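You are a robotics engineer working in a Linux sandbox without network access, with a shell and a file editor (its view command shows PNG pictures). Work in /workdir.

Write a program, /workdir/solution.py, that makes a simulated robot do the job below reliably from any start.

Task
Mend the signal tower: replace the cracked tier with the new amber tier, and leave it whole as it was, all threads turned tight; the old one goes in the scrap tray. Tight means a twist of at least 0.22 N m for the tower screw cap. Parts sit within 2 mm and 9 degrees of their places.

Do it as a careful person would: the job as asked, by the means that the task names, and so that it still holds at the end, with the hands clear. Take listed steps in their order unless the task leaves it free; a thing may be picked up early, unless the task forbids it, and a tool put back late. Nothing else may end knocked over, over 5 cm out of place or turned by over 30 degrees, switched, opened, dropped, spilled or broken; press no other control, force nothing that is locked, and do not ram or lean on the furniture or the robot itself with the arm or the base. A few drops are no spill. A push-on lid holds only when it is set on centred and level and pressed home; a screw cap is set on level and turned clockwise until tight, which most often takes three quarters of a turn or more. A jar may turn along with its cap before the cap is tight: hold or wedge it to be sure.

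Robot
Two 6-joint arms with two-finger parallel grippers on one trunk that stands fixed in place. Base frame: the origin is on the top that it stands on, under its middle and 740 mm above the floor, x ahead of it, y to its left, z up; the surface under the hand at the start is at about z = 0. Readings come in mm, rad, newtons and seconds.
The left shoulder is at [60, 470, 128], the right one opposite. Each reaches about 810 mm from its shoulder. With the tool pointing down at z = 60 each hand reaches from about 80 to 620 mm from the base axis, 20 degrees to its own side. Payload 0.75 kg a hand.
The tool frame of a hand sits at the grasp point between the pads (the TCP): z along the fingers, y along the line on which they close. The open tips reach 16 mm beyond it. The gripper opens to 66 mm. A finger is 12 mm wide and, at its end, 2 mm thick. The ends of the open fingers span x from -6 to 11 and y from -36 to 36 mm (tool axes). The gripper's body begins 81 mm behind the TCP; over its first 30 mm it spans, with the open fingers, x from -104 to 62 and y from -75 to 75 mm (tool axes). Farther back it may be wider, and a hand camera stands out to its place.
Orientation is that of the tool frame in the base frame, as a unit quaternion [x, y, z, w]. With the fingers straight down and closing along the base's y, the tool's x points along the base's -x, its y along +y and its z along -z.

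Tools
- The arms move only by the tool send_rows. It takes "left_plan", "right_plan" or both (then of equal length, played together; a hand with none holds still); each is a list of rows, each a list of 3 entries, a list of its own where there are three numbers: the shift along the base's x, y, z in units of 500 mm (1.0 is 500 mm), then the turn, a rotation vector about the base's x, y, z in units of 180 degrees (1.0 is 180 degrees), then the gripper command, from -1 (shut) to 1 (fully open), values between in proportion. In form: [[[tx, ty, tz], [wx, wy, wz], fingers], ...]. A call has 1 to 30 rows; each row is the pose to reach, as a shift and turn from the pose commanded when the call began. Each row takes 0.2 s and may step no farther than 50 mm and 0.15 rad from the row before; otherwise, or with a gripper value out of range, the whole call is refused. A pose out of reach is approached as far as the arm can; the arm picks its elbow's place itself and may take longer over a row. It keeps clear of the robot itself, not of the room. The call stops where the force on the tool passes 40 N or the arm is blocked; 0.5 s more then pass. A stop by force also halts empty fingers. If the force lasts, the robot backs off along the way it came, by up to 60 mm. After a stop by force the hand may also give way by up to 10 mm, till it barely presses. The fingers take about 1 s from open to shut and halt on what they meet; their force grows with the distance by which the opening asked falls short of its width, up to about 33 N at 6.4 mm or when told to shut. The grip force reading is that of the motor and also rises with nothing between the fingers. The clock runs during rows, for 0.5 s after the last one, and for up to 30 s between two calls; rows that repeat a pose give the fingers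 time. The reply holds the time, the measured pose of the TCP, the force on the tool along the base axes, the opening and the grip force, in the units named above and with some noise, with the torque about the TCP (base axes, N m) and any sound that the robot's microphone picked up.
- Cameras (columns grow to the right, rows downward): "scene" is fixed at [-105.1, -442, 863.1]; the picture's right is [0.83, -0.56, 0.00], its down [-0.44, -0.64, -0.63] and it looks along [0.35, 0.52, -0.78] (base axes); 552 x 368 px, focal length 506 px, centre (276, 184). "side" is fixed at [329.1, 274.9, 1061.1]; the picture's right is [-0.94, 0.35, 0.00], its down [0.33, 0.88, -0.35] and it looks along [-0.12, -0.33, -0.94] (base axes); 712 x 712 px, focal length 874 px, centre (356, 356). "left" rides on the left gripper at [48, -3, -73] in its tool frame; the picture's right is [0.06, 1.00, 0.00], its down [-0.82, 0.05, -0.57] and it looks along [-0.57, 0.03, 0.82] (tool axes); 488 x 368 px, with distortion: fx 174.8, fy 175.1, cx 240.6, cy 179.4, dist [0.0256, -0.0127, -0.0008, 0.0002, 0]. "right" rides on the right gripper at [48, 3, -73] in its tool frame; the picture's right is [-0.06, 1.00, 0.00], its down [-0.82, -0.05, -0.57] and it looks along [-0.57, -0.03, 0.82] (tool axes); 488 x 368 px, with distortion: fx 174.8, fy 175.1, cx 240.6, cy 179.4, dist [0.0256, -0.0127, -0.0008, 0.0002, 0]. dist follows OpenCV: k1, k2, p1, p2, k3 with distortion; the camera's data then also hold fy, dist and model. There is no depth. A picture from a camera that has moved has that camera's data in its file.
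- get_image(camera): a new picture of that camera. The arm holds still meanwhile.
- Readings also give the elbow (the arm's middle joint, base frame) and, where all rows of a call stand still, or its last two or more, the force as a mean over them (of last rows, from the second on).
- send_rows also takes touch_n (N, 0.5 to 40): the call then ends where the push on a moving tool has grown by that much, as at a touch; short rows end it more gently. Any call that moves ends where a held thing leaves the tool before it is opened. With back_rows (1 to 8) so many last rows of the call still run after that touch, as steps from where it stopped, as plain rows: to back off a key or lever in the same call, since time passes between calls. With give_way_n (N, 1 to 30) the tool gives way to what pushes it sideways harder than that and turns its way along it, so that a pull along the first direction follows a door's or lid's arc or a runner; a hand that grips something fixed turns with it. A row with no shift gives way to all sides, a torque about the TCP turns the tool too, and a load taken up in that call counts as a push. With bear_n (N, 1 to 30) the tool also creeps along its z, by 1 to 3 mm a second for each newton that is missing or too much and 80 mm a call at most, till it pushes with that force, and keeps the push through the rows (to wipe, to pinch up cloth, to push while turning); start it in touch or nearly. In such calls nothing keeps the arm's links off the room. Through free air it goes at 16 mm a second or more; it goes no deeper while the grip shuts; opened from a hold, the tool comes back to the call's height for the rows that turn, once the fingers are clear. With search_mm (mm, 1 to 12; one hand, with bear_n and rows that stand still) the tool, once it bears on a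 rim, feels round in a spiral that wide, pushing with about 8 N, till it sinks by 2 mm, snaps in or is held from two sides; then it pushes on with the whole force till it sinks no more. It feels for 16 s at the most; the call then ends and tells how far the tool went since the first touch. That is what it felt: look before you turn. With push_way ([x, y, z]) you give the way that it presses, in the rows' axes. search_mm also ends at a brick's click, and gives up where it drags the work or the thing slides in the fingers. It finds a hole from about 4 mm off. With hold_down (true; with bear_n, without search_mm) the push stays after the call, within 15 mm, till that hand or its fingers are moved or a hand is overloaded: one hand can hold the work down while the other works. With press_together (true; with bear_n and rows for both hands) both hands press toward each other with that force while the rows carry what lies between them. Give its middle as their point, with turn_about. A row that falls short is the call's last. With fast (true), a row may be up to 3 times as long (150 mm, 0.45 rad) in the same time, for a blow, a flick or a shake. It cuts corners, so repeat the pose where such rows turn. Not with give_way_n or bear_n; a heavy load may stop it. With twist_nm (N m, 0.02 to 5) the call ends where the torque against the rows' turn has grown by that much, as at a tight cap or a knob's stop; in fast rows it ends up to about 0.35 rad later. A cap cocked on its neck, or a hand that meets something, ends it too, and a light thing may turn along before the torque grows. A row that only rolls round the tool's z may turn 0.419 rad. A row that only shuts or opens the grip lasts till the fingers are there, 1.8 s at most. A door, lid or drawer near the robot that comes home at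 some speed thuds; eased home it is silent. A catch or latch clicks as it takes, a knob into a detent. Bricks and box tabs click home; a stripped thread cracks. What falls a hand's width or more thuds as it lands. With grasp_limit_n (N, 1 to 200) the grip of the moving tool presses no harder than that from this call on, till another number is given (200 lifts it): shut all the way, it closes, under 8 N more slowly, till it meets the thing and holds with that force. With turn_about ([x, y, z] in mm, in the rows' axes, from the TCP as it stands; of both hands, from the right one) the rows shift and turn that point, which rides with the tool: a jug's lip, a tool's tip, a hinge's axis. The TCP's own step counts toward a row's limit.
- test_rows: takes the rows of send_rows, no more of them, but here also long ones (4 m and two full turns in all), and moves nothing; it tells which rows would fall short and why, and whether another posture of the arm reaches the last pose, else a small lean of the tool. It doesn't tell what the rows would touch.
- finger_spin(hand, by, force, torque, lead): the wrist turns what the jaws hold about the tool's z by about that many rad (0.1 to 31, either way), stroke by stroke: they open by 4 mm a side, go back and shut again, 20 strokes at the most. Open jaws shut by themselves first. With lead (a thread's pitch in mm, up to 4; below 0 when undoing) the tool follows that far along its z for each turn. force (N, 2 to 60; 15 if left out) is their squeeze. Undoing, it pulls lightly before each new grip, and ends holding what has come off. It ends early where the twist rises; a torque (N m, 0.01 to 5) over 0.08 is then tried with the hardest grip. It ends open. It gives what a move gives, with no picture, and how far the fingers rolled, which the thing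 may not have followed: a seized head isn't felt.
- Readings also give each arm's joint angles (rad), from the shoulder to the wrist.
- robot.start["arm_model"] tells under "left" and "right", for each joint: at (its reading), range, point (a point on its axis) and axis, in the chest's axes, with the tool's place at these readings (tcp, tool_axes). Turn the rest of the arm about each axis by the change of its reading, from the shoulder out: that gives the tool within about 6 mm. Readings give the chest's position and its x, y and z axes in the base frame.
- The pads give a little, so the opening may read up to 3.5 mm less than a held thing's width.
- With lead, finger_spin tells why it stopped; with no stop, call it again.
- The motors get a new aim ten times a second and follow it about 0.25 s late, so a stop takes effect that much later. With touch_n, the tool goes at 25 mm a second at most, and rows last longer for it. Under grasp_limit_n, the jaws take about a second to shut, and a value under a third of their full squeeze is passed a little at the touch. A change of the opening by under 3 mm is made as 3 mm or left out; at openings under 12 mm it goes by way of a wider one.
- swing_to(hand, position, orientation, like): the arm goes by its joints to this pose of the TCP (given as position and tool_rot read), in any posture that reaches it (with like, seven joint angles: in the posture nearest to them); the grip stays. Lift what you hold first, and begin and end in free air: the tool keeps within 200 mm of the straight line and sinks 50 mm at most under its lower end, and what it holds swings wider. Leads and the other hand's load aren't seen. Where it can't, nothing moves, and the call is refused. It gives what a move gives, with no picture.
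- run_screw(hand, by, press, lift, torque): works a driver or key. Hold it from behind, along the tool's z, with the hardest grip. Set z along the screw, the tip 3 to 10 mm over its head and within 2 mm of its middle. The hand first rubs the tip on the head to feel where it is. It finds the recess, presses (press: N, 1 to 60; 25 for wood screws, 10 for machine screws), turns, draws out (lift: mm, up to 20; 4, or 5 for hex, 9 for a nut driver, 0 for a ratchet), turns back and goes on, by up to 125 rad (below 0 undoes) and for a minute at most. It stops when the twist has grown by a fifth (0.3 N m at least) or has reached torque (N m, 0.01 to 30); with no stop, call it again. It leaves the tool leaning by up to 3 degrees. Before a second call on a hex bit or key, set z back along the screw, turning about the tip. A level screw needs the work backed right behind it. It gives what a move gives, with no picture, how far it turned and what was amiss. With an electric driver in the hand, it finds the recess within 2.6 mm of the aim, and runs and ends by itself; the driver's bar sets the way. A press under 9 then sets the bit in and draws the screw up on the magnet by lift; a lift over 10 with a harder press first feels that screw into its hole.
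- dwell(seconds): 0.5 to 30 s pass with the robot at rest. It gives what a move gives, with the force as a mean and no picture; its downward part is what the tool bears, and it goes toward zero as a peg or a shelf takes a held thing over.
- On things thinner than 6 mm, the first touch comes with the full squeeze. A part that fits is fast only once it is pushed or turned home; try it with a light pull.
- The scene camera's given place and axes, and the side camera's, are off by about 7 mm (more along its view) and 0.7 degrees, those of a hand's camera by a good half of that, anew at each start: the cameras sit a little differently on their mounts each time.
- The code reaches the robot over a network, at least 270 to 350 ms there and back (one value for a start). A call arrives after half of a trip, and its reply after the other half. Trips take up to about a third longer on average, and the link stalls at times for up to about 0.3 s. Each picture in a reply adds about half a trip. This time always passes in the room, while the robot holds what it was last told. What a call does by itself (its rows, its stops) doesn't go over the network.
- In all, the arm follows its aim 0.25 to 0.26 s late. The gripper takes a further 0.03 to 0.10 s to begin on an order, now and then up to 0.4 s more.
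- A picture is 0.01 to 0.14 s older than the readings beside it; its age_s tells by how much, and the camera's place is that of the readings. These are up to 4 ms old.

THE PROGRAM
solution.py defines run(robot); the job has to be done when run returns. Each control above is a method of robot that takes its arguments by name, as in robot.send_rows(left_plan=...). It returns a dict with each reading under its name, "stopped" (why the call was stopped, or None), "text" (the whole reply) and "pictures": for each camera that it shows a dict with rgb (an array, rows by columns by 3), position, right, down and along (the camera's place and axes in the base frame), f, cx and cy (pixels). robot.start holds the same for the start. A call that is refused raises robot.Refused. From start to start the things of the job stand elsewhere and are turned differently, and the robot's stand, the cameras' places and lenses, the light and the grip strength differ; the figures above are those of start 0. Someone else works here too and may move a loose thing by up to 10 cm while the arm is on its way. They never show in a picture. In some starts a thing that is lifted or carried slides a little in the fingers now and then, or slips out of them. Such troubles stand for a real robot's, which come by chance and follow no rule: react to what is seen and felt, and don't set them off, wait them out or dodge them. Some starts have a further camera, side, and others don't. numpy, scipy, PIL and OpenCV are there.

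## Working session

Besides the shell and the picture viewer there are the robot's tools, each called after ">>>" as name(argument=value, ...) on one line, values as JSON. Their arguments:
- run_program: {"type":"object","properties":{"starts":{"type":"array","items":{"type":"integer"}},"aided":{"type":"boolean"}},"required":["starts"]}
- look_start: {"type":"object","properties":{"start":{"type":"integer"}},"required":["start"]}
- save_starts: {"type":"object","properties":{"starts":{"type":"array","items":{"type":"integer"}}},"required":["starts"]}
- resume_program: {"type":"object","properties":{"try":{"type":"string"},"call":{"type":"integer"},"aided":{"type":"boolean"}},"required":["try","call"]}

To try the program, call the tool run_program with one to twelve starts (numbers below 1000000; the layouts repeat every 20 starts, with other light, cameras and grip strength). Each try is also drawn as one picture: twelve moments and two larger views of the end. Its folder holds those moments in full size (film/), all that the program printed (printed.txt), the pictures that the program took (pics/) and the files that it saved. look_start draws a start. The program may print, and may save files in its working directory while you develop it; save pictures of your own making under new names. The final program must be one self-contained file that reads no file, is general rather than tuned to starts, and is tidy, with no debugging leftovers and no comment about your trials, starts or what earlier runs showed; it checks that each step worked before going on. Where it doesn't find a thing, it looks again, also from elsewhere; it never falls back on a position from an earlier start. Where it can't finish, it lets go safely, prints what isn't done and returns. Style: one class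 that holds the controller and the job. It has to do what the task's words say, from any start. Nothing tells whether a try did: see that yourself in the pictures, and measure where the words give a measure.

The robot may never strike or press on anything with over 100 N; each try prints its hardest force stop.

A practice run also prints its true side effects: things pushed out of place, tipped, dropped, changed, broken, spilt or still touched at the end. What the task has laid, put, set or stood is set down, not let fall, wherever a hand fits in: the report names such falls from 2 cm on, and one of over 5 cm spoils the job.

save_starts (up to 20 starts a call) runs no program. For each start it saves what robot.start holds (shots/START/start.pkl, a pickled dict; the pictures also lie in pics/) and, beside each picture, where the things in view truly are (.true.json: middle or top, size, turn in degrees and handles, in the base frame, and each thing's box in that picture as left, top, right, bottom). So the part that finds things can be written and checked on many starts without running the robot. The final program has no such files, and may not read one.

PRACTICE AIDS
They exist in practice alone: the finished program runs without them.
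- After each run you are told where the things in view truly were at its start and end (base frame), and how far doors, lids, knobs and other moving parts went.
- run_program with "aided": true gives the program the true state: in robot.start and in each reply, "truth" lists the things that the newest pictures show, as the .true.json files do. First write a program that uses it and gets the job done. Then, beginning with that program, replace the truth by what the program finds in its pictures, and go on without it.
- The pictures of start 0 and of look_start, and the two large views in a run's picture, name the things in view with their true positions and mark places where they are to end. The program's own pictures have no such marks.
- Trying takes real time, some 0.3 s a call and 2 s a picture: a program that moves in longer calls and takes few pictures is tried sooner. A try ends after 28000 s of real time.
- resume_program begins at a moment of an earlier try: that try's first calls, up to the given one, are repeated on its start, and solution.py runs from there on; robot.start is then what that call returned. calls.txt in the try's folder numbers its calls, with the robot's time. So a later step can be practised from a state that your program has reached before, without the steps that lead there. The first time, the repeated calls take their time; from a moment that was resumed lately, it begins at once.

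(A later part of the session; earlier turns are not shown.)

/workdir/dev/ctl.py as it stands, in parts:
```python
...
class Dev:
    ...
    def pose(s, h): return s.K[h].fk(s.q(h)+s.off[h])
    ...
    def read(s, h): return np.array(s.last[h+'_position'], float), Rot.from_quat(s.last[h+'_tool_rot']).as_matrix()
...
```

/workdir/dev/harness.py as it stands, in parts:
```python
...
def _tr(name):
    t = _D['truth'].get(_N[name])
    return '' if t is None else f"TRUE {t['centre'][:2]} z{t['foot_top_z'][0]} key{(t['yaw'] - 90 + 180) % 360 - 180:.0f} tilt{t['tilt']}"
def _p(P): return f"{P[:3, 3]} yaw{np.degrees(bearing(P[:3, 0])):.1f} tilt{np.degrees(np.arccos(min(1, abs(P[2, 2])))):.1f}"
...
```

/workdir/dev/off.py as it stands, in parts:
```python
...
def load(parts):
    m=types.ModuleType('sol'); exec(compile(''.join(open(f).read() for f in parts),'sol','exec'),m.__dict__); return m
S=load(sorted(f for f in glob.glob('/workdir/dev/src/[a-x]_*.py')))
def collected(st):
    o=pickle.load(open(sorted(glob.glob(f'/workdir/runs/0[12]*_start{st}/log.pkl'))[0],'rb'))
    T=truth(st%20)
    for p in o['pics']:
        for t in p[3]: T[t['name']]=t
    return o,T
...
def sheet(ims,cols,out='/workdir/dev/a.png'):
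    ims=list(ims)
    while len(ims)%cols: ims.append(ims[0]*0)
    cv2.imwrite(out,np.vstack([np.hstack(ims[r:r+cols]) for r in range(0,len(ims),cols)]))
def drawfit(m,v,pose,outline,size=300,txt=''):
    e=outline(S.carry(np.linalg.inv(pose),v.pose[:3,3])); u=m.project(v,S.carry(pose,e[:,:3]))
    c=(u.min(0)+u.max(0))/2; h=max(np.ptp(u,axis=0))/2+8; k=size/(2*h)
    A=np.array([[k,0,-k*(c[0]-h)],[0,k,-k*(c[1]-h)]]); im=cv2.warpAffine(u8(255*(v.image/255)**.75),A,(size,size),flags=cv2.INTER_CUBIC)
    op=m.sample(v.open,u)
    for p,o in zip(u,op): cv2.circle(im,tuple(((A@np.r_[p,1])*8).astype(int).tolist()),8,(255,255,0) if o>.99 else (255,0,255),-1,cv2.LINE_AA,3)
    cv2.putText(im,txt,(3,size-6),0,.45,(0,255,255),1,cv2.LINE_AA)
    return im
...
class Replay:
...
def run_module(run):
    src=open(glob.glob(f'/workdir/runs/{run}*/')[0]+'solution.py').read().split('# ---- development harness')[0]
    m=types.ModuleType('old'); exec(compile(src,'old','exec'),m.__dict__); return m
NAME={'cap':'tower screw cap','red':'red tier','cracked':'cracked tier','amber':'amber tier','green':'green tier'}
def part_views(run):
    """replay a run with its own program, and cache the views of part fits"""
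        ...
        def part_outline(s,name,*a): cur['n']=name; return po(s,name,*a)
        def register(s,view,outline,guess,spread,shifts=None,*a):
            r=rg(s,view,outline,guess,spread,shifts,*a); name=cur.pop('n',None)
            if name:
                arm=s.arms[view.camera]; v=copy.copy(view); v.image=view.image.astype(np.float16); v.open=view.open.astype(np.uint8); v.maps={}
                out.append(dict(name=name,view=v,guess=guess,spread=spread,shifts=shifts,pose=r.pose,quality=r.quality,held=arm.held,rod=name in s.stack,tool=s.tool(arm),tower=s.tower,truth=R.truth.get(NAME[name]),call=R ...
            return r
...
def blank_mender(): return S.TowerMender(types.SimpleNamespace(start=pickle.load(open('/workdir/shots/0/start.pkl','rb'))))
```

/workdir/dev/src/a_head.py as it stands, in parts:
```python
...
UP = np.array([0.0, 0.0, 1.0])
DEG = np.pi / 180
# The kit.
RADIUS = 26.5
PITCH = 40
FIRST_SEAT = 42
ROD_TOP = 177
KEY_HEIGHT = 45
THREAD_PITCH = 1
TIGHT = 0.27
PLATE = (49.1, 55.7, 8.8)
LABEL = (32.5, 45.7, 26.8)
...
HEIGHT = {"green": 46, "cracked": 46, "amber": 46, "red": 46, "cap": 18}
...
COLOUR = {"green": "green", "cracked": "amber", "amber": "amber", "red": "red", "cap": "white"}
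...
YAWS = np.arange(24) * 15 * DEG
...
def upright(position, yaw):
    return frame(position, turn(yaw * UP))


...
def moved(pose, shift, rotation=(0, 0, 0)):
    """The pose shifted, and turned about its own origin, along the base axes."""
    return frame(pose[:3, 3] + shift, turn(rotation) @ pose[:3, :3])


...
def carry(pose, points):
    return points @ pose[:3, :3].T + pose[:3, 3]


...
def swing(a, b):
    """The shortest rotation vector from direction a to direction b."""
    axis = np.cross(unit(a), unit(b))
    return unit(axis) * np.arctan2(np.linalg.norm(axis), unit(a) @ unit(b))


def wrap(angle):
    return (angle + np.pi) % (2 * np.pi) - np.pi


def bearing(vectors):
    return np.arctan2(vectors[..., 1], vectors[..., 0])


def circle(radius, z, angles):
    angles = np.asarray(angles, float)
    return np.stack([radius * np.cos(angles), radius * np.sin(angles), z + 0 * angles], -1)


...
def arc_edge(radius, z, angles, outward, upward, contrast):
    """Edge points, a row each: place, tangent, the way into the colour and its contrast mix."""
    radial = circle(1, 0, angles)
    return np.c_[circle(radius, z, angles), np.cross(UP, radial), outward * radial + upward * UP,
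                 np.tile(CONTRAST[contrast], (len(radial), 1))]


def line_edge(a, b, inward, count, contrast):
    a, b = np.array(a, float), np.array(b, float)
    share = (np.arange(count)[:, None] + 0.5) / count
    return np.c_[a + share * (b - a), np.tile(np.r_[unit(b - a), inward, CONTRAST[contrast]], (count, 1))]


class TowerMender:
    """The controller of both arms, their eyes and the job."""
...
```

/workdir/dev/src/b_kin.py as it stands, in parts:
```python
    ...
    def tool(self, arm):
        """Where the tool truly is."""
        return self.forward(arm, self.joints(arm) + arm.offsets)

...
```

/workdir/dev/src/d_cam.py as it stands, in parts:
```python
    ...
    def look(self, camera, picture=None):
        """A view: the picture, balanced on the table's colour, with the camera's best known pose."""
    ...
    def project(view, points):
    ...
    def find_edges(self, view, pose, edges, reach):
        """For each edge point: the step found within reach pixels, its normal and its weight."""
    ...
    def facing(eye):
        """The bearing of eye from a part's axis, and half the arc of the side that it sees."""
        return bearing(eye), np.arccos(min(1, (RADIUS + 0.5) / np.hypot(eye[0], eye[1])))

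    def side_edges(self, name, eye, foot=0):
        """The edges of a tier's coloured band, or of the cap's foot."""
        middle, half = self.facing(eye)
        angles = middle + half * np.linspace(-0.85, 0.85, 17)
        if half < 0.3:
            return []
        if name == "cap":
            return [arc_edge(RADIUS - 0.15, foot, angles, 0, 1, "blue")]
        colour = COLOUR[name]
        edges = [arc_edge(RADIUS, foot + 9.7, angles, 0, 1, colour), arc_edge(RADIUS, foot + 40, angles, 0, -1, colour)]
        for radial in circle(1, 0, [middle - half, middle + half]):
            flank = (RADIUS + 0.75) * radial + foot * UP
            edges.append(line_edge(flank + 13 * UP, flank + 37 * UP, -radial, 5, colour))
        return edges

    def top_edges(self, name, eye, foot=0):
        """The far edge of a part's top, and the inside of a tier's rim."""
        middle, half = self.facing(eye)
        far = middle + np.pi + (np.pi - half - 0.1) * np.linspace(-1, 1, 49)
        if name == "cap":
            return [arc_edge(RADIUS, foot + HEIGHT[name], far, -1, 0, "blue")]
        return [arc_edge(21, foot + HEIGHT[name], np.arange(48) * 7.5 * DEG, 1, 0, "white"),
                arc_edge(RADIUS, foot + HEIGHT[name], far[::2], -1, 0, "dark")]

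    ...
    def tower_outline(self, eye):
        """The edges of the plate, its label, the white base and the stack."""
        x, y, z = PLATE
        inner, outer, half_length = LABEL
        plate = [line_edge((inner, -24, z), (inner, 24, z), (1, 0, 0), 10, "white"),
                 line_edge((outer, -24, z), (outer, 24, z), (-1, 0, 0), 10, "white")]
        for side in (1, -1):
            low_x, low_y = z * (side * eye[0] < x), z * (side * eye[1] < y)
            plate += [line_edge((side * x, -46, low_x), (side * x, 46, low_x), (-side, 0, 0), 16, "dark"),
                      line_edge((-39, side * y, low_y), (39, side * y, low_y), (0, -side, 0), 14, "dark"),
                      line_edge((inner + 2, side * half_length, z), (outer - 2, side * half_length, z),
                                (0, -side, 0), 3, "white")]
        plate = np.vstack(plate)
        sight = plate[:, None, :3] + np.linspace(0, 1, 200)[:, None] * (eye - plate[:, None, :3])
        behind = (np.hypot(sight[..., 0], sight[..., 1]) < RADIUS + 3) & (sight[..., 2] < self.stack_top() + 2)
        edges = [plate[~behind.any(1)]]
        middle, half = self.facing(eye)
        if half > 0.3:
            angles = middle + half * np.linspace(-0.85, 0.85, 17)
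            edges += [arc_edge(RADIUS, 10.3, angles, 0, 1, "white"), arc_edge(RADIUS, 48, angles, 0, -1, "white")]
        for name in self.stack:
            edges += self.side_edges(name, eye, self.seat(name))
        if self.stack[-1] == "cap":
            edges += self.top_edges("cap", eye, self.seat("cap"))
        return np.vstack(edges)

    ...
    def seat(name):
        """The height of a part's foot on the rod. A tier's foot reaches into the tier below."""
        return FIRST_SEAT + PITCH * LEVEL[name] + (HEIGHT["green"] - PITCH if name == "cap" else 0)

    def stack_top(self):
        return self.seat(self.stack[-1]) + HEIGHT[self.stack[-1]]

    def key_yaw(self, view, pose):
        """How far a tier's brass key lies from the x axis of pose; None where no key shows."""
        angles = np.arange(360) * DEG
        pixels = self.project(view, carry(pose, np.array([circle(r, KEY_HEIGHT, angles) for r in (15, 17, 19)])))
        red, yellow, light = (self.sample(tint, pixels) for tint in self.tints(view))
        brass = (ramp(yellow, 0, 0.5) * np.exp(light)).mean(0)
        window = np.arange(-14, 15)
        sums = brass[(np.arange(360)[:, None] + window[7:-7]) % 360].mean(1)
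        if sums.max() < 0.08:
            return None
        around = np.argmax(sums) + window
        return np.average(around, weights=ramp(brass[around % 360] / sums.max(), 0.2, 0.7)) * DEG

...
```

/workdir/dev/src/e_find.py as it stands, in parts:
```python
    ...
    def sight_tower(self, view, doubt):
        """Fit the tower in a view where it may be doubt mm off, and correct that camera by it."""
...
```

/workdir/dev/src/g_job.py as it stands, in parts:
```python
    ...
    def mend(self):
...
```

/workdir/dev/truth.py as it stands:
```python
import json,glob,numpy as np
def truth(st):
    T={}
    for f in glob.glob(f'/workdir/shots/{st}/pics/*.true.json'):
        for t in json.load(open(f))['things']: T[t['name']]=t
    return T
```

View /workdir/dev/a.png

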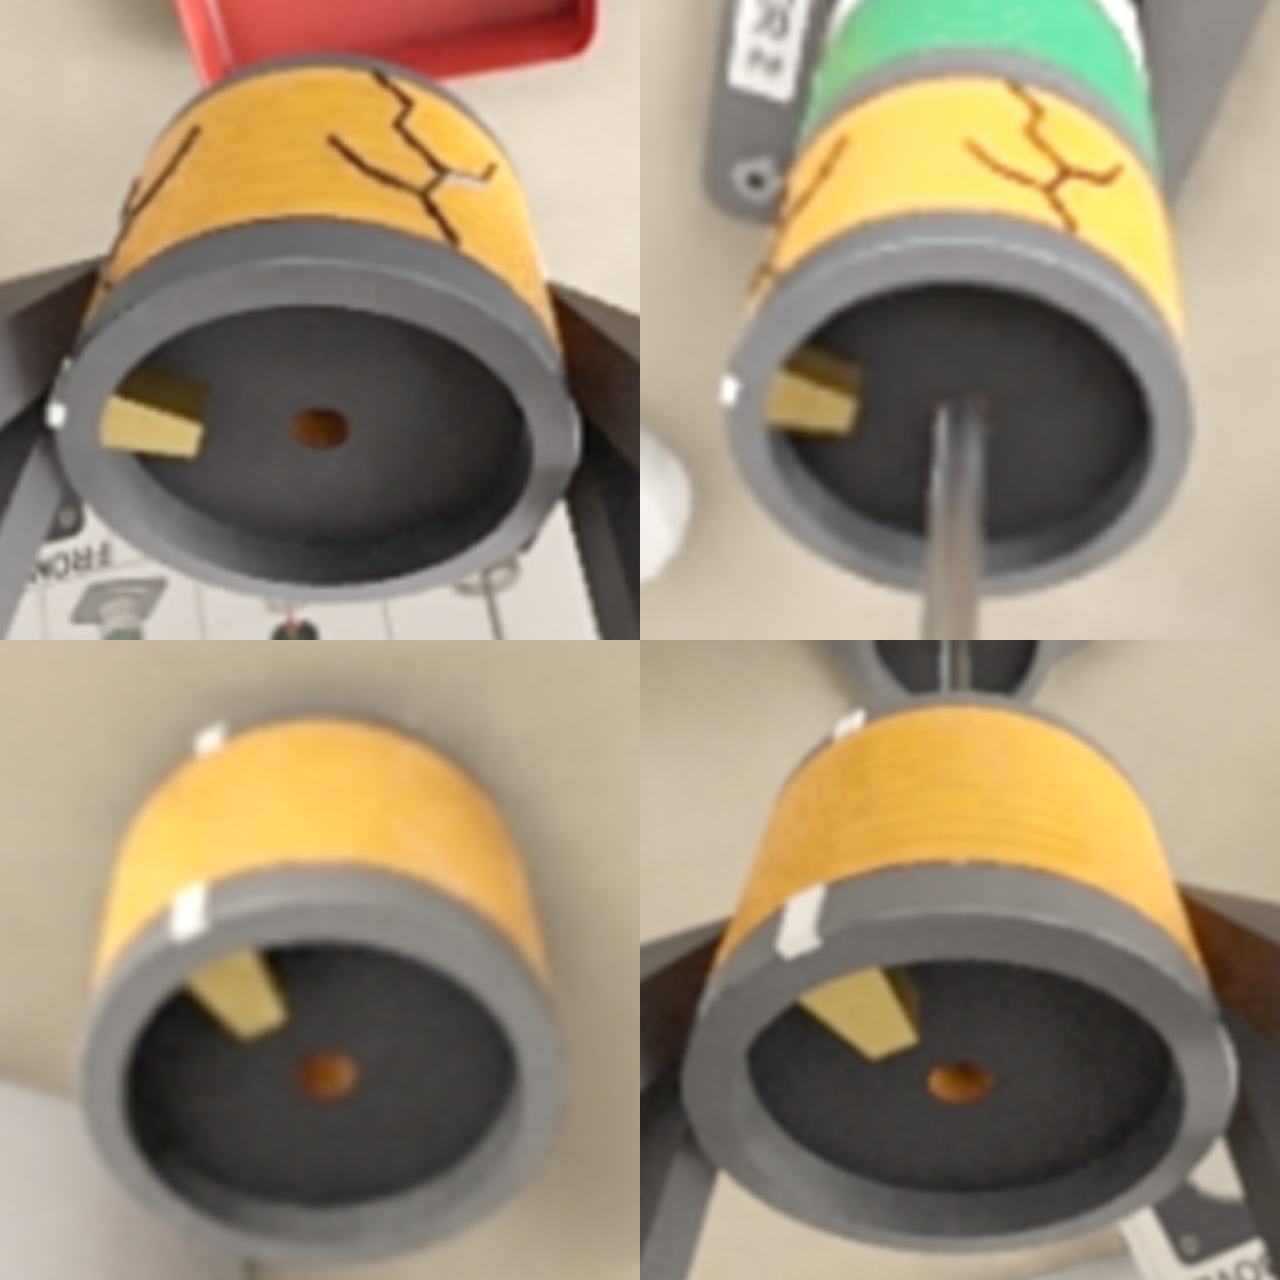

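```bash
cd /workdir; cat > dev/c11.py <<'E'
from off import *
from scipy.optimize import least_squares
P=part_views('021'); m=blank_mender()
ids=[3,4,5,6,7,8,9,10,11,12,13,14,15,17,18,19,22,24]
names=['rb','z1','z2','rin','rout','zf','rh','rfl']
def edges(o,eye,p):
    rb,z1,z2,rin,rout,zf,rh,rfl=p
    middle,half=m.facing(eye); ang=middle+half*np.linspace(-.85,.85,17); col=S.COLOUR[o['name']]
    E=[S.arc_edge(rb,z1,ang,0,1,col),S.arc_edge(rb,z2,ang,0,-1,col)]
    for radial in S.circle(1,0,[middle-half,middle+half]):
        f=rfl*radial; E.append(S.line_edge(f+13*S.UP,f+37*S.UP,-radial,5,col))
    E.append(S.arc_edge(rin,46,middle+np.linspace(-1.5,1.5,25),1,0,'white'))
    E.append(S.arc_edge(rout,46,middle+np.pi+(np.pi-half-.1)*np.linspace(-1,1,33),-1,0,'dark'))
    if not o['rod']: E.append(S.arc_edge(rh,zf,S.YAWS[::2],-1,0,col))
    return np.vstack(E)
p=np.array([26.5,9.7,40,21.5,27,40,3,27.]); poses=[P[i]['pose'] for i in ids]
def fitall(p,poses,reach,free):
    data=[]
    for i,T in zip(ids,poses):
        v=P[i]['view']; eye=S.carry(np.linalg.inv(T),v.pose[:3,3]); e=edges(P[i],eye,p); data.append((eye,)+m.find_edges(v,T,e,reach))
    def f(x,split=False):
        q=p.copy(); q[free]=x[:len(free)]; out=[]
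        for k,(i,T) in enumerate(zip(ids,poses)):
            s=x[len(free)+5*k:][:5]; eye,found,nrm,w,seen=data[k]
            u=m.project(P[i]['view'],S.carry(S.moved(T,s[:3],np.r_[s[3:]/50,0]),edges(P[i],eye,q)[:,:3])); out.append(((u-found)*nrm).sum(1)*w)
        return out if split else np.concatenate(out)
    r=least_squares(f,np.r_[p[free],np.zeros(5*len(ids))],loss='cauchy',f_scale=reach/6,max_nfev=12)
    q=p.copy(); q[free]=r.x[:len(free)]; X=r.x[len(free):].reshape(-1,5)
    return q,[S.moved(T,s[:3],np.r_[s[3:]/50,0]) for T,s in zip(poses,X)],r.fun
free=[0,1,2,3,5,6,7]
for reach,fr in ((6,[]),(4,free),(3,free),(2,free)):
    p,poses,res=fitall(p,poses,reach,fr); print(dict(zip(names,p.round(2))),np.median(abs(res[res!=0])).round(3))
ims=[]
for i,T in zip(ids,poses):
    o=P[i]; W=T if not o['held'] else o['tool']@T
    print(i,o['name'],o['held'],W[:3,3],np.degrees(W[:2,2]),o['truth']['centre'][:2],o['truth']['foot_top_z'][0],o['truth']['tilt'],o['tower'][:2,3])
    ims.append(drawfit(m,o['view'],T,lambda e:edges(o,e,p)))
sheet(ims[:15],5)
E
time python3 dev/c11.py
```

```text
{'rb': np.float64(26.5), 'z1': np.float64(9.7), 'z2': np.float64(40.0), 'rin': np.float64(21.5), 'rout': np.float64(27.0), 'zf': np.float64(40.0), 'rh': np.float64(3.0), 'rfl': np.float64(27.0)} 0.292
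{'rb': np.float64(27.07), 'z1': np.float64(9.27), 'z2': np.float64(39.44), 'rin': np.float64(22.41), 'rout': np.float64(27.0), 'zf': np.float64(39.79), 'rh': np.float64(3.25), 'rfl': np.float64(27.58)} 0.13
{'rb': np.float64(27.05), 'z1': np.float64(9.4), 'z2': np.float64(39.45), 'rin': np.float64(22.41), 'rout': np.float64(27.0), 'zf': np.float64(39.75), 'rh': np.float64(3.25), 'rfl': np.float64(27.61)} 0.117
{'rb': np.float64(27.04), 'z1': np.float64(9.51), 'z2': np.float64(39.44), 'rin': np.float64(22.42), 'rout': np.float64(27.0), 'zf': np.float64(39.72), 'rh': np.float64(3.26), 'rfl': np.float64(27.59)} 0.108
3 red None [217.69 -46.19 124.41] [-0.24 -0.18] [220.0, -50.0] 122.0 0 [217.38 -46.12]
4 red None [218.26 -46.15 123.78] [-0.25 -0.18] [220.0, -50.0] 122.0 0 [217.76 -46.01]
5 red red [381.34 -78.32 108.45] [1.55 0.88] [382.0, -86.0] 109.0 1 [217.76 -46.01]
6 red red [379.13 -80.98  45.41] [-0.08 -0.21] [380.0, -89.0] 41.0 0 [217.76 -46.01]
7 cracked None [217.09 -45.84  85.39] [-0.13  0.07] [220.0, -50.0] 82.0 0 [217.26 -46.5 ]
8 cracked cracked [237.46 193.27 265.67] [-0.84  0.56] [244.0, 187.0] 263.0 1 [217.26 -46.5 ]
9 cracked cracked [268.99 194.32  44.09] [ 1.82 -1.36] [276.0, 190.0] 41.0 3 [217.26 -46.5 ]
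10 amber None [101.48 -24.68   2.48] [-0.67 -0.15] [101.0, -24.0] 0.0 0 [218.73 -46.18]
11 amber None [101.43 -24.66   2.49] [-0.69 -0.01] [101.0, -24.0] 0.0 0 [218.73 -46.18]
12 amber amber [217.77 -44.49 208.95] [ 0.15 -0.77] [219.0, -48.0] 205.0 1 [218.73 -46.18]
13 amber amber [218.42 -46.87 184.63] [ 0.81 -0.89] [220.0, -51.0] 181.0 1 [218.68 -46.46]
14 amber None [219.75 -45.91  84.12] [-0.   -0.21] [220.0, -50.0] 82.0 0 [219.73 -45.93]
15 amber None [218.43 -45.82  84.18] [0.19 0.11] [220.0, -50.0] 82.0 0 [218.43 -45.54]
17 amber amber [219.78 -43.39 193.56] [0.66 0.61] [222.0, -48.0] 196.0 0 [218.13 -45.67]
18 amber amber [216.95 -45.95 188.26] [0.29 0.11] [221.0, -50.0] 185.0 0 [217.83 -45.92]
19 amber None [217.53 -46.27  84.97] [0.25 0.08] [220.0, -50.0] 82.0 0 [217.74 -45.82]
22 amber amber [217.53 -44.73 195.31] [0.96 0.54] [219.0, -49.0] 197.0 0 [219.18 -46.02]
24 amber None [219.24 -46.15  84.77] [ 0.29 -0.01] [221.0, -50.0] 82.0 0 [219.44 -45.89]
real	0m21.749s
user	0m24.900s
sys	0m0.172s
```

```bash
cd /workdir; python3 - <<'E'
p='dev/src/d_cam.py'; s=open(p).read()
s=s.replace('''        edges = [arc_edge(RADIUS, foot + 9.7, angles, 0, 1, colour), arc_edge(RADIUS, foot + 40, angles, 0, -1, colour)]
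        for radial in circle(1, 0, [middle - half, middle + half]):
            flank = (RADIUS + 0.75) * radial + foot * UP''','''        edges = [arc_edge(RADIUS, foot + BAND[0], angles, 0, 1, colour),
                 arc_edge(RADIUS, foot + BAND[1], angles, 0, -1, colour)]
        for radial in circle(1, 0, [middle - half, middle + half]):
            flank = (RADIUS + 0.6) * radial + foot * UP''')
s=s.replace('''        """The far edge of a part's top, and the inside of a tier's rim."""''','''        """The far edge of a part's top, and the near edge of a tier's recess."""''')
s=s.replace('''        return [arc_edge(21, foot + HEIGHT[name], np.arange(48) * 7.5 * DEG, 1, 0, "white"),
                arc_edge(RADIUS, foot + HEIGHT[name], far[::2], -1, 0, "dark")]''','''        return [arc_edge(RECESS, foot + HEIGHT[name], middle + np.linspace(-1.5, 1.5, 25), 1, 0, "white"),
                arc_edge(RADIUS, foot + HEIGHT[name], far[::2], -1, 0, "dark")]''')
s=s.replace('''        if self.stack[-1] == "cap":
            edges += self.top_edges("cap", eye, self.seat("cap"))
        return np.vstack(edges)''','''        return np.vstack(edges + self.top_edges(self.stack[-1], eye, self.seat(self.stack[-1])))''')
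s=s.replace('circle(r, KEY_HEIGHT, angles)','circle(r, HEIGHT["amber"], angles)')
open(p,'w').write(s)
p='dev/src/a_head.py'; s=open(p).read()
s=s.replace('KEY_HEIGHT = 45\n','RECESS = 22\nBAND = (10, 39.7)\n')
open(p,'w').write(s)
E
cat > dev/c12.py <<'E'
from off import *
m=blank_mender(); ims=[]
for run in sys.argv[1:]:
  for i,o in enumerate(part_views(run)[:22]):
    if o['name']=='cap': continue
    v=o['view']; f=m.register(v,m.part_outline(o['name']),o['guess'],o['spread'],o['shifts']); k=m.key_yaw(v,f.pose)
    W=f.pose@S.upright((0,0,0),k); W=W if not o['held'] else o['tool']@W; t=o['truth']
    print(i,o['name'],'H' if o['held'] else ' ',f"q{f.quality:.2f}",W[:3,3]-[*t['centre'][:2],t['foot_top_z'][0]],np.degrees(W[:2,2]),t['tilt'],f"key {np.degrees(S.wrap(S.bearing(W[:3,0])-np.radians(t['yaw']-90))):.1f} view {np.degrees(S.wrap(S.bearing(S.carry(np.linalg.inv(f.pose),v.pose[:3,3]))-k)):.0f}",o['tower'][:2,3],np.degrees(S.bearing(o['tower'][:3,0])).round(1))
E
python3 dev/c12.py 021
```

```text
3 red   q0.62 [-1.75  3.85 -3.58] [0.5  0.07] 0 key 0.1 view 9 [217.38 -46.12] -179.3
4 red   q0.62 [-1.02  4.02 -4.86] [0.47 0.05] 0 key -0.1 view 10 [217.76 -46.01] -179.2
5 red H q0.76 [-1.47  7.44  0.72] [1.45 1.05] 1 key 0.4 view 10 [217.76 -46.01] -179.2
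6 red H q0.86 [-1.69  7.85  5.56] [-0.15 -0.16] 0 key 0.9 view 9 [217.76 -46.01] -179.2
7 cracked   q0.89 [-3.31  5.58  5.15] [-0.08  0.23] 0 key -1.3 view -75 [217.26 -46.5 ] -179.4
8 cracked H q0.83 [-7.08  6.22  0.46] [0.66 0.44] 1 key 4.7 view -79 [217.26 -46.5 ] -179.4
9 cracked H q0.82 [-7.64  4.49  1.01] [ 3.24 -1.52] 3 key 4.6 view -79 [217.26 -46.5 ] -179.4
10 amber   q0.83 [1.65 0.04 4.24] [-0.49 -0.06] 0 key 0.1 view -25 [218.73 -46.18] -179.2
11 amber   q0.85 [1.6  0.02 4.05] [-0.51  0.03] 0 key -0.1 view -28 [218.73 -46.18] -179.2
12 amber H q0.86 [-2.11  3.97  4.72] [ 0.11 -0.62] 1 key -0.7 view -27 [218.73 -46.18] -179.2
13 amber H q0.88 [-2.45  4.58  4.42] [ 0.74 -0.77] 1 key -0.6 view -27 [218.68 -46.46] -179.2
14 amber   q0.86 [-1.33  4.86  3.78] [-0.09 -0.04] 0 key 0.0 view -27 [219.73 -45.93] -179.1
15 amber   q0.90 [-2.72  4.01  4.21] [0.02 0.05] 0 key 1.3 view 20 [218.43 -45.54] -179.0
16 amber   q0.90 [-3.2   3.85  4.77] [ 0.12 -0.01] 0 key 1.3 view 21 [218.13 -45.67] -179.0
17 amber H q0.75 [-3.    4.29 -1.19] [0.58 0.59] 0 key -0.9 view 21 [218.13 -45.67] -179.0
18 amber H q0.75 [-4.43  3.92 -0.35] [1.08 0.42] 0 key -0.5 view 21 [217.83 -45.92] -179.0
19 amber   q0.90 [-3.61  3.58  5.12] [0.09 0.03] 0 key 1.2 view 19 [217.74 -45.82] -179.0
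20 amber   q0.89 [-1.97  3.54  4.67] [0.01 0.04] 0 key 1.3 view 21 [219.23 -45.97] -179.0
21 amber   q0.90 [-2.1   3.44  4.81] [0.03 0.03] 0 key 1.4 view 21 [219.18 -46.02] -179.0
```

```bash
cd /workdir; cat >> dev/off.py <<'E'
def tower_views(run):
    import os,copy
    f=glob.glob(f'/workdir/runs/{run}*/')[0]+'towers.pkl'
    if not os.path.exists(f):
        O=run_module(run); R=Replay(run); m=O.TowerMender(R); out=[]; rg=O.TowerMender.register
        def register(s,view,outline,guess,spread,shifts=None,*a):
            r=rg(s,view,outline,guess,spread,shifts,*a)
            if outline.__name__=='tower_outline' and view.camera in S.HANDS:
                arm=s.arms[view.camera]; v=copy.copy(view); v.image=view.image.astype(np.float16); v.open=view.open.astype(np.uint8); v.maps={}
                out.append(dict(view=v,guess=guess,shifts=shifts,pose=r.pose,quality=r.quality,held=arm.held,stack=list(s.stack),tool=s.tool(arm),call=R.i))
            return r
        O.TowerMender.register=register
        try: m.mend()
        except (AssertionError,IndexError) as e: print('replay ended',e)
        pickle.dump(out,open(f,'wb'))
    out=pickle.load(open(f,'rb'))
    for o in out: o['view'].image=o['view'].image.astype(np.float32); o['view'].open=o['view'].open.astype(np.float32)
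    return out
E
cat > dev/c13.py <<'E'
from off import *
P=tower_views('021'); m=blank_mender(); ims=[]
for o in P:
    if o['call'] in (28,97,128,194,170,204):
        m.stack=o['stack']; ims.append(drawfit(m,o['view'],o['pose'],m.tower_outline,520,str(o['call'])))
sheet(ims,3)
E
python3 dev/c13.py >/dev/null
```

```text
(no output)
```

View /workdir/dev/a.png

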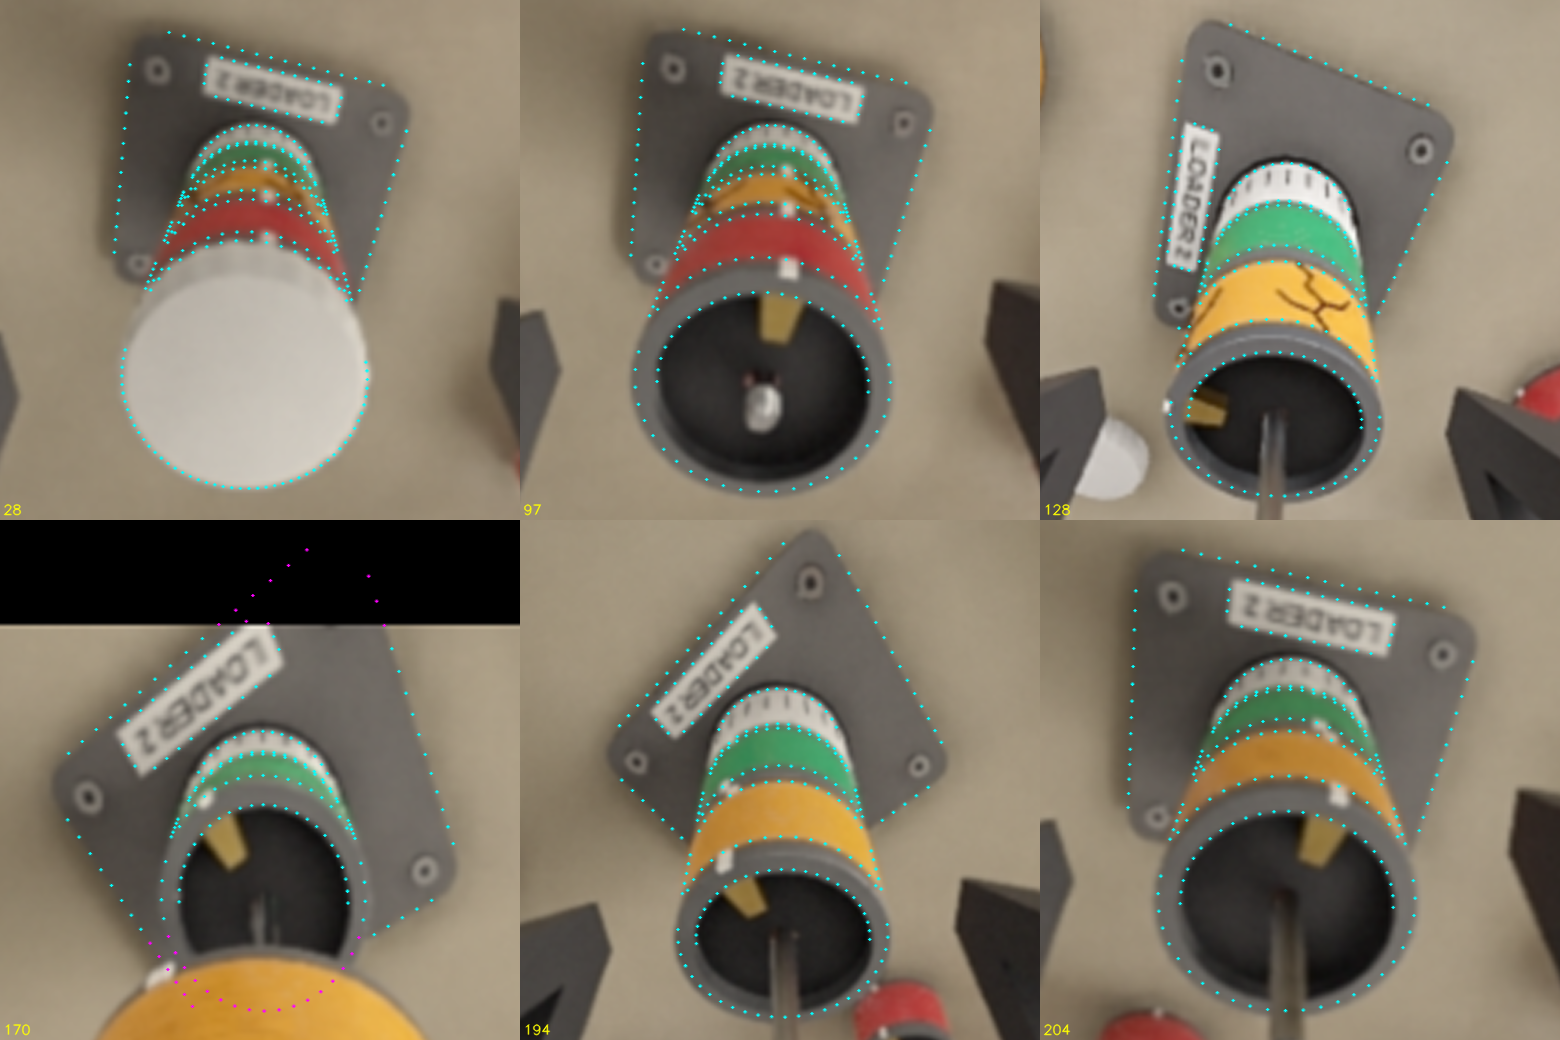

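```bash
cd /workdir; cat > dev/c14.py <<'E'
from off import *
from scipy.optimize import least_squares
from scipy.sparse import lil_matrix
m=blank_mender(); V=[]
for o in tower_views('021')[:34]: V.append(dict(view=o['view'],pose=o['pose'],stack=o['stack']))
for st in range(100,120,2):
    o,T=collected(st); k=S.TowerMender(types.SimpleNamespace(start=o['start'])); k.tower=S.upright(np.array(T['red tier']['centre'])*[1,1,0],np.pi)
    for p in [p for p in o['pics'] if p[0] in S.HANDS]:
        k.state=p[1]; v=k.look(p[0],p[2]); ok=k.sight_tower(v,70 if not k.arms[p[0]].sightings else 25)
        f=k.register(v,k.tower_outline,k.tower,[40,40,40,.07,.07,.07])
        if ok and len(k.arms[p[0]].sightings)>1: V.append(dict(view=v,pose=f.pose,stack=list(k.stack)))
P=part_views('021')
for i in (0,1,2,5,6,8,9,10,12,13,17):
    o=P[i]; V.append(dict(view=o['view'],pose=m.register(o['view'],m.part_outline(o['name']),o['guess'],o['spread'],o['shifts']).pose,name=o['name']))
p=dict(rb=26.5,rfl=27.1,rout=26.5,rin=22,z1=10,z2=39.7,rbase=26.5,b1=10.3,b2=48,px=49.1,py=55.7,pz=8.8,l1=32.5,l2=45.7,l3=26.8,rc1=26.35,rc2=26.5)
names=list(p); x0=np.array(list(p.values()))
def edges(o,eye,x,keep=None):
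    q=types.SimpleNamespace(**dict(zip(names,x))); middle,half=m.facing(eye); ang=middle+half*np.linspace(-.85,.85,17); far=middle+np.pi+(np.pi-half-.1)*np.linspace(-1,1,49)
    def side(n,foot):
        if n=='cap': return [S.arc_edge(q.rc1,foot,ang,0,1,'blue')]
        c=S.COLOUR[n]; return [S.arc_edge(q.rb,foot+q.z1,ang,0,1,c),S.arc_edge(q.rb,foot+q.z2,ang,0,-1,c)]+[S.line_edge(q.rfl*r+(foot+13)*S.UP,q.rfl*r+(foot+37)*S.UP,-r,5,c) for r in S.circle(1,0,[middle-half,middle+half])]
    def top(n,foot):
        if n=='cap': return [S.arc_edge(q.rc2,foot+18,far,-1,0,'blue')]
        return [S.arc_edge(q.rin,foot+46,middle+np.linspace(-1.5,1.5,25),1,0,'white'),S.arc_edge(q.rout,foot+46,far[::2],-1,0,'dark')]
    if 'name' in o: return np.vstack(side(o['name'],0)+top(o['name'],0))
    z=q.pz; pl=[S.line_edge((q.l1,-24,z),(q.l1,24,z),(1,0,0),10,'white'),S.line_edge((q.l2,-24,z),(q.l2,24,z),(-1,0,0),10,'white')]
    for s in (1,-1):
        lx,ly=z*(s*eye[0]<49),z*(s*eye[1]<56)
        pl+=[S.line_edge((s*q.px,-46,lx),(s*q.px,46,lx),(-s,0,0),16,'dark'),S.line_edge((-39,s*q.py,ly),(39,s*q.py,ly),(0,-s,0),14,'dark'),S.line_edge((34.5,s*q.l3,z),(43.7,s*q.l3,z),(0,-s,0),3,'white')]
    pl=np.vstack(pl); m.stack=o['stack']
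    if keep is None:
        sight=pl[:,None,:3]+np.linspace(0,1,200)[:,None]*(eye-pl[:,None,:3]); o['keep']=~((np.hypot(sight[...,0],sight[...,1])<29.5)&(sight[...,2]<m.stack_top()+2)).any(1)
    E=[pl[o['keep']],S.arc_edge(q.rbase,q.b1,ang,0,1,'white'),S.arc_edge(q.rbase,q.b2,ang,0,-1,'white')]
    for n in o['stack']: E+=side(n,m.seat(n))
    return np.vstack(E+top(o['stack'][-1],m.seat(o['stack'][-1])))
x=x0.copy()
for it,reach in enumerate((3,3,2,2,2,2)):
    H=np.zeros((len(x),)*2); g=np.zeros(len(x)); keep=[]; allr=[]
    for o in V:
        v,T=o['view'],o['pose']; eye=S.carry(np.linalg.inv(T),v.pose[:3,3]); found,nrm,w,seen=m.find_edges(v,T,edges(o,eye,x),reach)
        def f(x,s): return ((m.project(v,S.carry(S.moved(T,s[:3],s[3:]/50),edges(o,eye,x,1)[:,:3]))-found)*nrm).sum(1)
        r=f(x,np.zeros(6)); W=w/np.sqrt(1+(r/(.4 if it>1 else 1))**2)
        A=np.array([(f(x+.01*e,np.zeros(6))-r)/.01 for e in np.eye(len(x))]).T*W[:,None]; B=np.array([(f(x,.01*e)-r)/.01 for e in np.eye(6)]).T*W[:,None]
        Bi=np.linalg.inv(B.T@B+1e-3*np.eye(6))@B.T; A2=A-B@(Bi@A); H+=A2.T@A2; g+=A2.T@(r*W); keep.append((Bi@A,Bi@(r*W))); allr.append(r[w>0])
    dx=-np.linalg.solve(H+.05*np.eye(len(x)),g+.05*(x-x0)); x+=dx
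    for o,(a,b) in zip(V,keep): s=-(a@dx+b); o['pose']=S.moved(o['pose'],s[:3],s[3:]/50)
    print(np.median(abs(np.concatenate(allr))).round(3),' '.join(f'{n}={v:.2f}' for n,v in zip(names,x)))
print(len(V),(np.sqrt(np.diag(np.linalg.inv(H)))*.3).round(2))
E
time python3 dev/c14.py
```

```text
0.217 rb=26.65 rfl=27.63 rout=26.99 rin=21.90 z1=9.70 z2=40.22 rbase=26.62 b1=9.99 b2=48.20 px=49.31 py=56.07 pz=8.84 l1=32.54 l2=45.79 l3=26.88 rc1=26.51 rc2=26.37
0.216 rb=26.68 rfl=27.77 rout=27.12 rin=21.88 z1=9.70 z2=40.38 rbase=26.65 b1=9.90 b2=48.22 px=49.36 py=56.11 pz=8.58 l1=32.54 l2=45.78 l3=26.87 rc1=26.48 rc2=26.32
0.214 rb=26.71 rfl=27.82 rout=27.20 rin=21.91 z1=10.04 z2=40.48 rbase=26.69 b1=10.45 b2=48.53 px=49.21 py=55.94 pz=8.92 l1=32.50 l2=45.72 l3=26.84 rc1=26.44 rc2=26.24
0.201 rb=26.73 rfl=27.85 rout=27.22 rin=21.93 z1=10.25 z2=40.56 rbase=26.70 b1=10.71 b2=48.71 px=49.12 py=55.85 pz=9.08 l1=32.48 l2=45.70 l3=26.82 rc1=26.42 rc2=26.19
0.196 rb=26.75 rfl=27.86 rout=27.23 rin=21.94 z1=10.36 z2=40.60 rbase=26.70 b1=10.84 b2=48.81 px=49.07 py=55.80 pz=9.17 l1=32.47 l2=45.69 l3=26.82 rc1=26.41 rc2=26.16
0.193 rb=26.76 rfl=27.87 rout=27.24 rin=21.95 z1=10.43 z2=40.62 rbase=26.70 b1=10.91 b2=48.88 px=49.04 py=55.77 pz=9.22 l1=32.47 l2=45.68 l3=26.81 rc1=26.39 rc2=26.14
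85 [0.04 0.04 0.06 0.04 0.07 0.06 0.04 0.12 0.1  0.05 0.06 0.11 0.04 0.04 0.04 0.05 0.04]
real	0m26.539s
user	0m25.828s
sys	0m1.409s
```

```bash
cd /workdir; python3 - <<'E'
p='dev/src/d_cam.py'; s=open(p).read()
s=s.replace('arc_edge(RADIUS - 0.15, foot, angles, 0, 1, "blue")','arc_edge(CAP_RADIUS, foot, angles, 0, 1, "blue")')
s=s.replace('arc_edge(RADIUS, foot + HEIGHT[name], far, -1, 0, "blue")','arc_edge(CAP_RADIUS, foot + HEIGHT[name], far, -1, 0, "blue")')
s=s.replace('(RADIUS + 0.6) * radial','(RADIUS + 0.9) * radial')
s=s.replace('arc_edge(RADIUS, foot + HEIGHT[name], far[::2], -1, 0, "dark")','arc_edge(RADIUS + 0.4, foot + HEIGHT[name], far[::2], -1, 0, "dark")')
s=s.replace('arc_edge(RADIUS, 10.3, angles, 0, 1, "white"), arc_edge(RADIUS, 48, angles, 0, -1, "white")','arc_edge(RADIUS, BASE[0], angles, 0, 1, "white"), arc_edge(RADIUS, BASE[1], angles, 0, -1, "white")')
open(p,'w').write(s)
p='dev/src/a_head.py'; s=open(p).read()
s=s.replace('RADIUS = 26.5\n','RADIUS = 26.8\nCAP_RADIUS = 26.3\n').replace('RECESS = 22\nBAND = (10, 39.7)\n','RECESS = 22.1\nBAND = (10.4, 40.4)\nBASE = (10.9, 48.9)\n').replace('PLATE = (49.1, 55.7, 8.8)','PLATE = (49.1, 55.8, 9.2)')
open(p,'w').write(s)
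E
cat > dev/c15.py <<'E'
from off import *
m=blank_mender(); ims=[]
TV={o['call']:o for o in tower_views(sys.argv[1])}
for i,o in enumerate(part_views(sys.argv[1])[:25]):
    v=o['view']; guess=o['guess']; txt=''; tool=o['tool']
    if o['call'] in TV:
        t=TV[o['call']]; m.stack=t['stack']; f=m.register(t['view'],m.tower_outline,t['guess'],[40,40,40,.07,.07,.07],t['shifts'],(3,2,2)); txt=f"tower q{f.quality:.2f} {f.pose[:3,3]-t['pose'][:3,3]}"
        C=o['tower']@np.linalg.inv(f.pose)
        if o['held']: tool=C@t['view'].pose@np.linalg.inv(v.pose)
        else: v.pose=C@v.pose
    f=m.register(v,m.part_outline(o['name']),guess,o['spread'],o['shifts']); k=0 if o['name']=='cap' else m.key_yaw(v,f.pose)
    W=f.pose@S.upright((0,0,0),k); W=W if not o['held'] else tool@W; t=o['truth']
    print(i,o['name'],'H' if o['held'] else ' ',f"q{f.quality:.2f}",W[:3,3]-[*t['centre'][:2],t['foot_top_z'][0]]-(np.r_[o['tower'][:2,3]-[220,-50],0] if txt else 0),np.degrees(W[:2,2]),t['tilt'],f"key {np.degrees(S.wrap(S.bearing(W[:3,0])-np.radians(t['yaw']-90))):.1f}",txt)
    ims.append(drawfit(m,v,f.pose,m.part_outline(o['name']),txt=str(i)))
sheet(ims[:20],5)
E
python3 dev/c15.py 021
```

```text
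0 cap   q0.97 [-2.72  0.69  0.31] [-0.06  0.18] 0 key -180.0 tower q0.87 [ 0.1  -0.06  0.28]
1 cap H q0.91 [6.4  2.41 0.79] [-0.32  0.49] 0 key 100.9 
2 cap H q0.78 [ 7.15  2.08 -0.09] [-0.68  2.73] 1 key 101.2 
3 red   q0.90 [ 1.53  1.75 -0.95] [-0.05  0.04] 0 key 1.2 tower q0.82 [-0.01 -0.15  1.03]
4 red   q0.93 [ 1.19  0.25 -0.25] [-0.1  -0.09] 0 key 1.0 tower q0.86 [0.04 0.01 0.26]
5 red H q0.72 [-0.92  7.44 -0.51] [1.28 1.09] 1 key 0.0 
6 red H q0.77 [-1.26  7.93  4.52] [-0.16 -0.18] 0 key 0.7 
7 cracked   q0.88 [-0.33  1.26  1.61] [0.07 0.04] 0 key -0.4 tower q0.85 [-0.03  0.09  0.53]
8 cracked H q0.70 [-6.66  6.12 -0.24] [0.91 0.46] 1 key 5.4 
9 cracked H q0.69 [-7.26  4.29  0.27] [ 3.48 -1.42] 3 key 5.3 
10 amber   q0.84 [ 1.03 -0.37  2.76] [-0.58 -0.06] 0 key 0.7 
11 amber   q0.82 [ 0.97 -0.36  2.7 ] [-0.57  0.05] 0 key 0.6 
12 amber H q0.79 [-1.18  0.84  5.4 ] [-0.08 -0.45] 1 key -0.4 tower q0.79 [ 0.03 -0.13  0.17]
13 amber H q0.76 [-1.1   0.97  4.41] [ 0.29 -0.88] 1 key 0.1 tower q0.81 [ 0.02 -0.13  0.38]
14 amber   q0.83 [-0.41  1.66 -0.23] [-0.06  0.2 ] 0 key 1.0 tower q0.86 [-0.16  0.11  0.97]
15 amber   q0.93 [ 0.49  1.35 -0.15] [0.12 0.14] 0 key 0.9 tower q0.85 [-0.03 -0.25  1.08]
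16 amber   q0.93 [-0.52 -0.28  0.59] [0.2  0.04] 0 key 1.0 tower q0.84 [-0.09 -0.3   1.5 ]
17 amber H q0.74 [-0.6   0.98  1.47] [0.34 0.85] 0 key -1.4 tower q0.62 [ 0.14 -0.19  0.34]
18 amber H q0.74 [-1.32  0.68  2.03] [0.79 0.67] 0 key -1.0 tower q0.67 [ 0.07  0.28 -1.07]
19 amber   q0.91 [-1.13  0.36  0.12] [0.07 0.14] 0 key 0.8 tower q0.82 [-0.21 -0.57  2.85]
20 amber   q0.89 [-0.23  0.99 -0.06] [0.04 0.13] 0 key 0.8 tower q0.82 [-0.12 -0.35  1.91]
21 amber   q0.90 [-0.06 -0.31  0.59] [0.06 0.03] 0 key 1.1 tower q0.82 [-0.15 -0.43  2.13]
22 amber H q0.74 [-1.74  0.99  1.62] [0.48 0.8 ] 0 key -1.5 tower q0.69 [ 0.08  0.18 -1.05]
23 amber H q0.72 [-1.85  1.4   2.31] [0.22 0.67] 0 key -1.0 tower q0.67 [ 0.08  0.2  -0.99]
24 amber   q0.94 [-1.59  0.23 -0.12] [0.09 0.02] 0 key 1.2 tower q0.83 [-0.1  -0.39  2.08]
```

```bash
cd /workdir; cat > dev/c16.py <<'E'
from off import *
m=blank_mender(); ims=[]; P=part_views(sys.argv[1])
for i in map(int,sys.argv[2:]):
    o=P[i]; v=o['view']; f=m.register(v,m.part_outline(o['name']),o['guess'],o['spread'],o['shifts'])
    print(i,f.pose[:3,3],np.degrees(S.swing(S.UP*-1,f.pose[:3,2])),np.sqrt(np.diag(f.covariance))*[1,1,1,57,57,57],v.pose[:3,3])
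    ims.append(drawfit(m,v,f.pose,m.part_outline(o['name']),520,txt=str(i)))
sheet(ims,3)
E
python3 dev/c16.py 021 5 6 8 12 13 17
```

```text
5 [-2.13  1.32 42.29] [ 0.18  0.01 -0.  ] [0.14 0.19 0.22 0.3  0.19 0.7 ] [ 44.36   5.08 -71.87]
6 [-1.54  1.57 37.43] [-0.04 -0.74  0.  ] [0.12 0.18 0.17 0.27 0.15 0.7 ] [ 44.36   5.08 -71.87]
8 [ 7.59  0.35 38.45] [ 0.22 13.33 -0.  ] [0.15 0.19 0.23 0.32 0.18 0.68] [ 50.97   1.65 -76.03]
12 [ 7.75  1.29 27.36] [-0.6  12.13  0.  ] [0.11 0.15 0.13 0.3  0.14 0.68] [ 44.38   4.71 -71.86]
13 [ 7.8   1.12 27.29] [-0.48 12.    0.  ] [0.11 0.15 0.14 0.3  0.14 0.68] [ 44.55   4.8  -71.87]
17 [-0.56  0.74 42.63] [ 0.19  0.79 -0.  ] [0.13 0.19 0.22 0.29 0.18 0.7 ] [ 44.6    4.83 -71.8 ]
```

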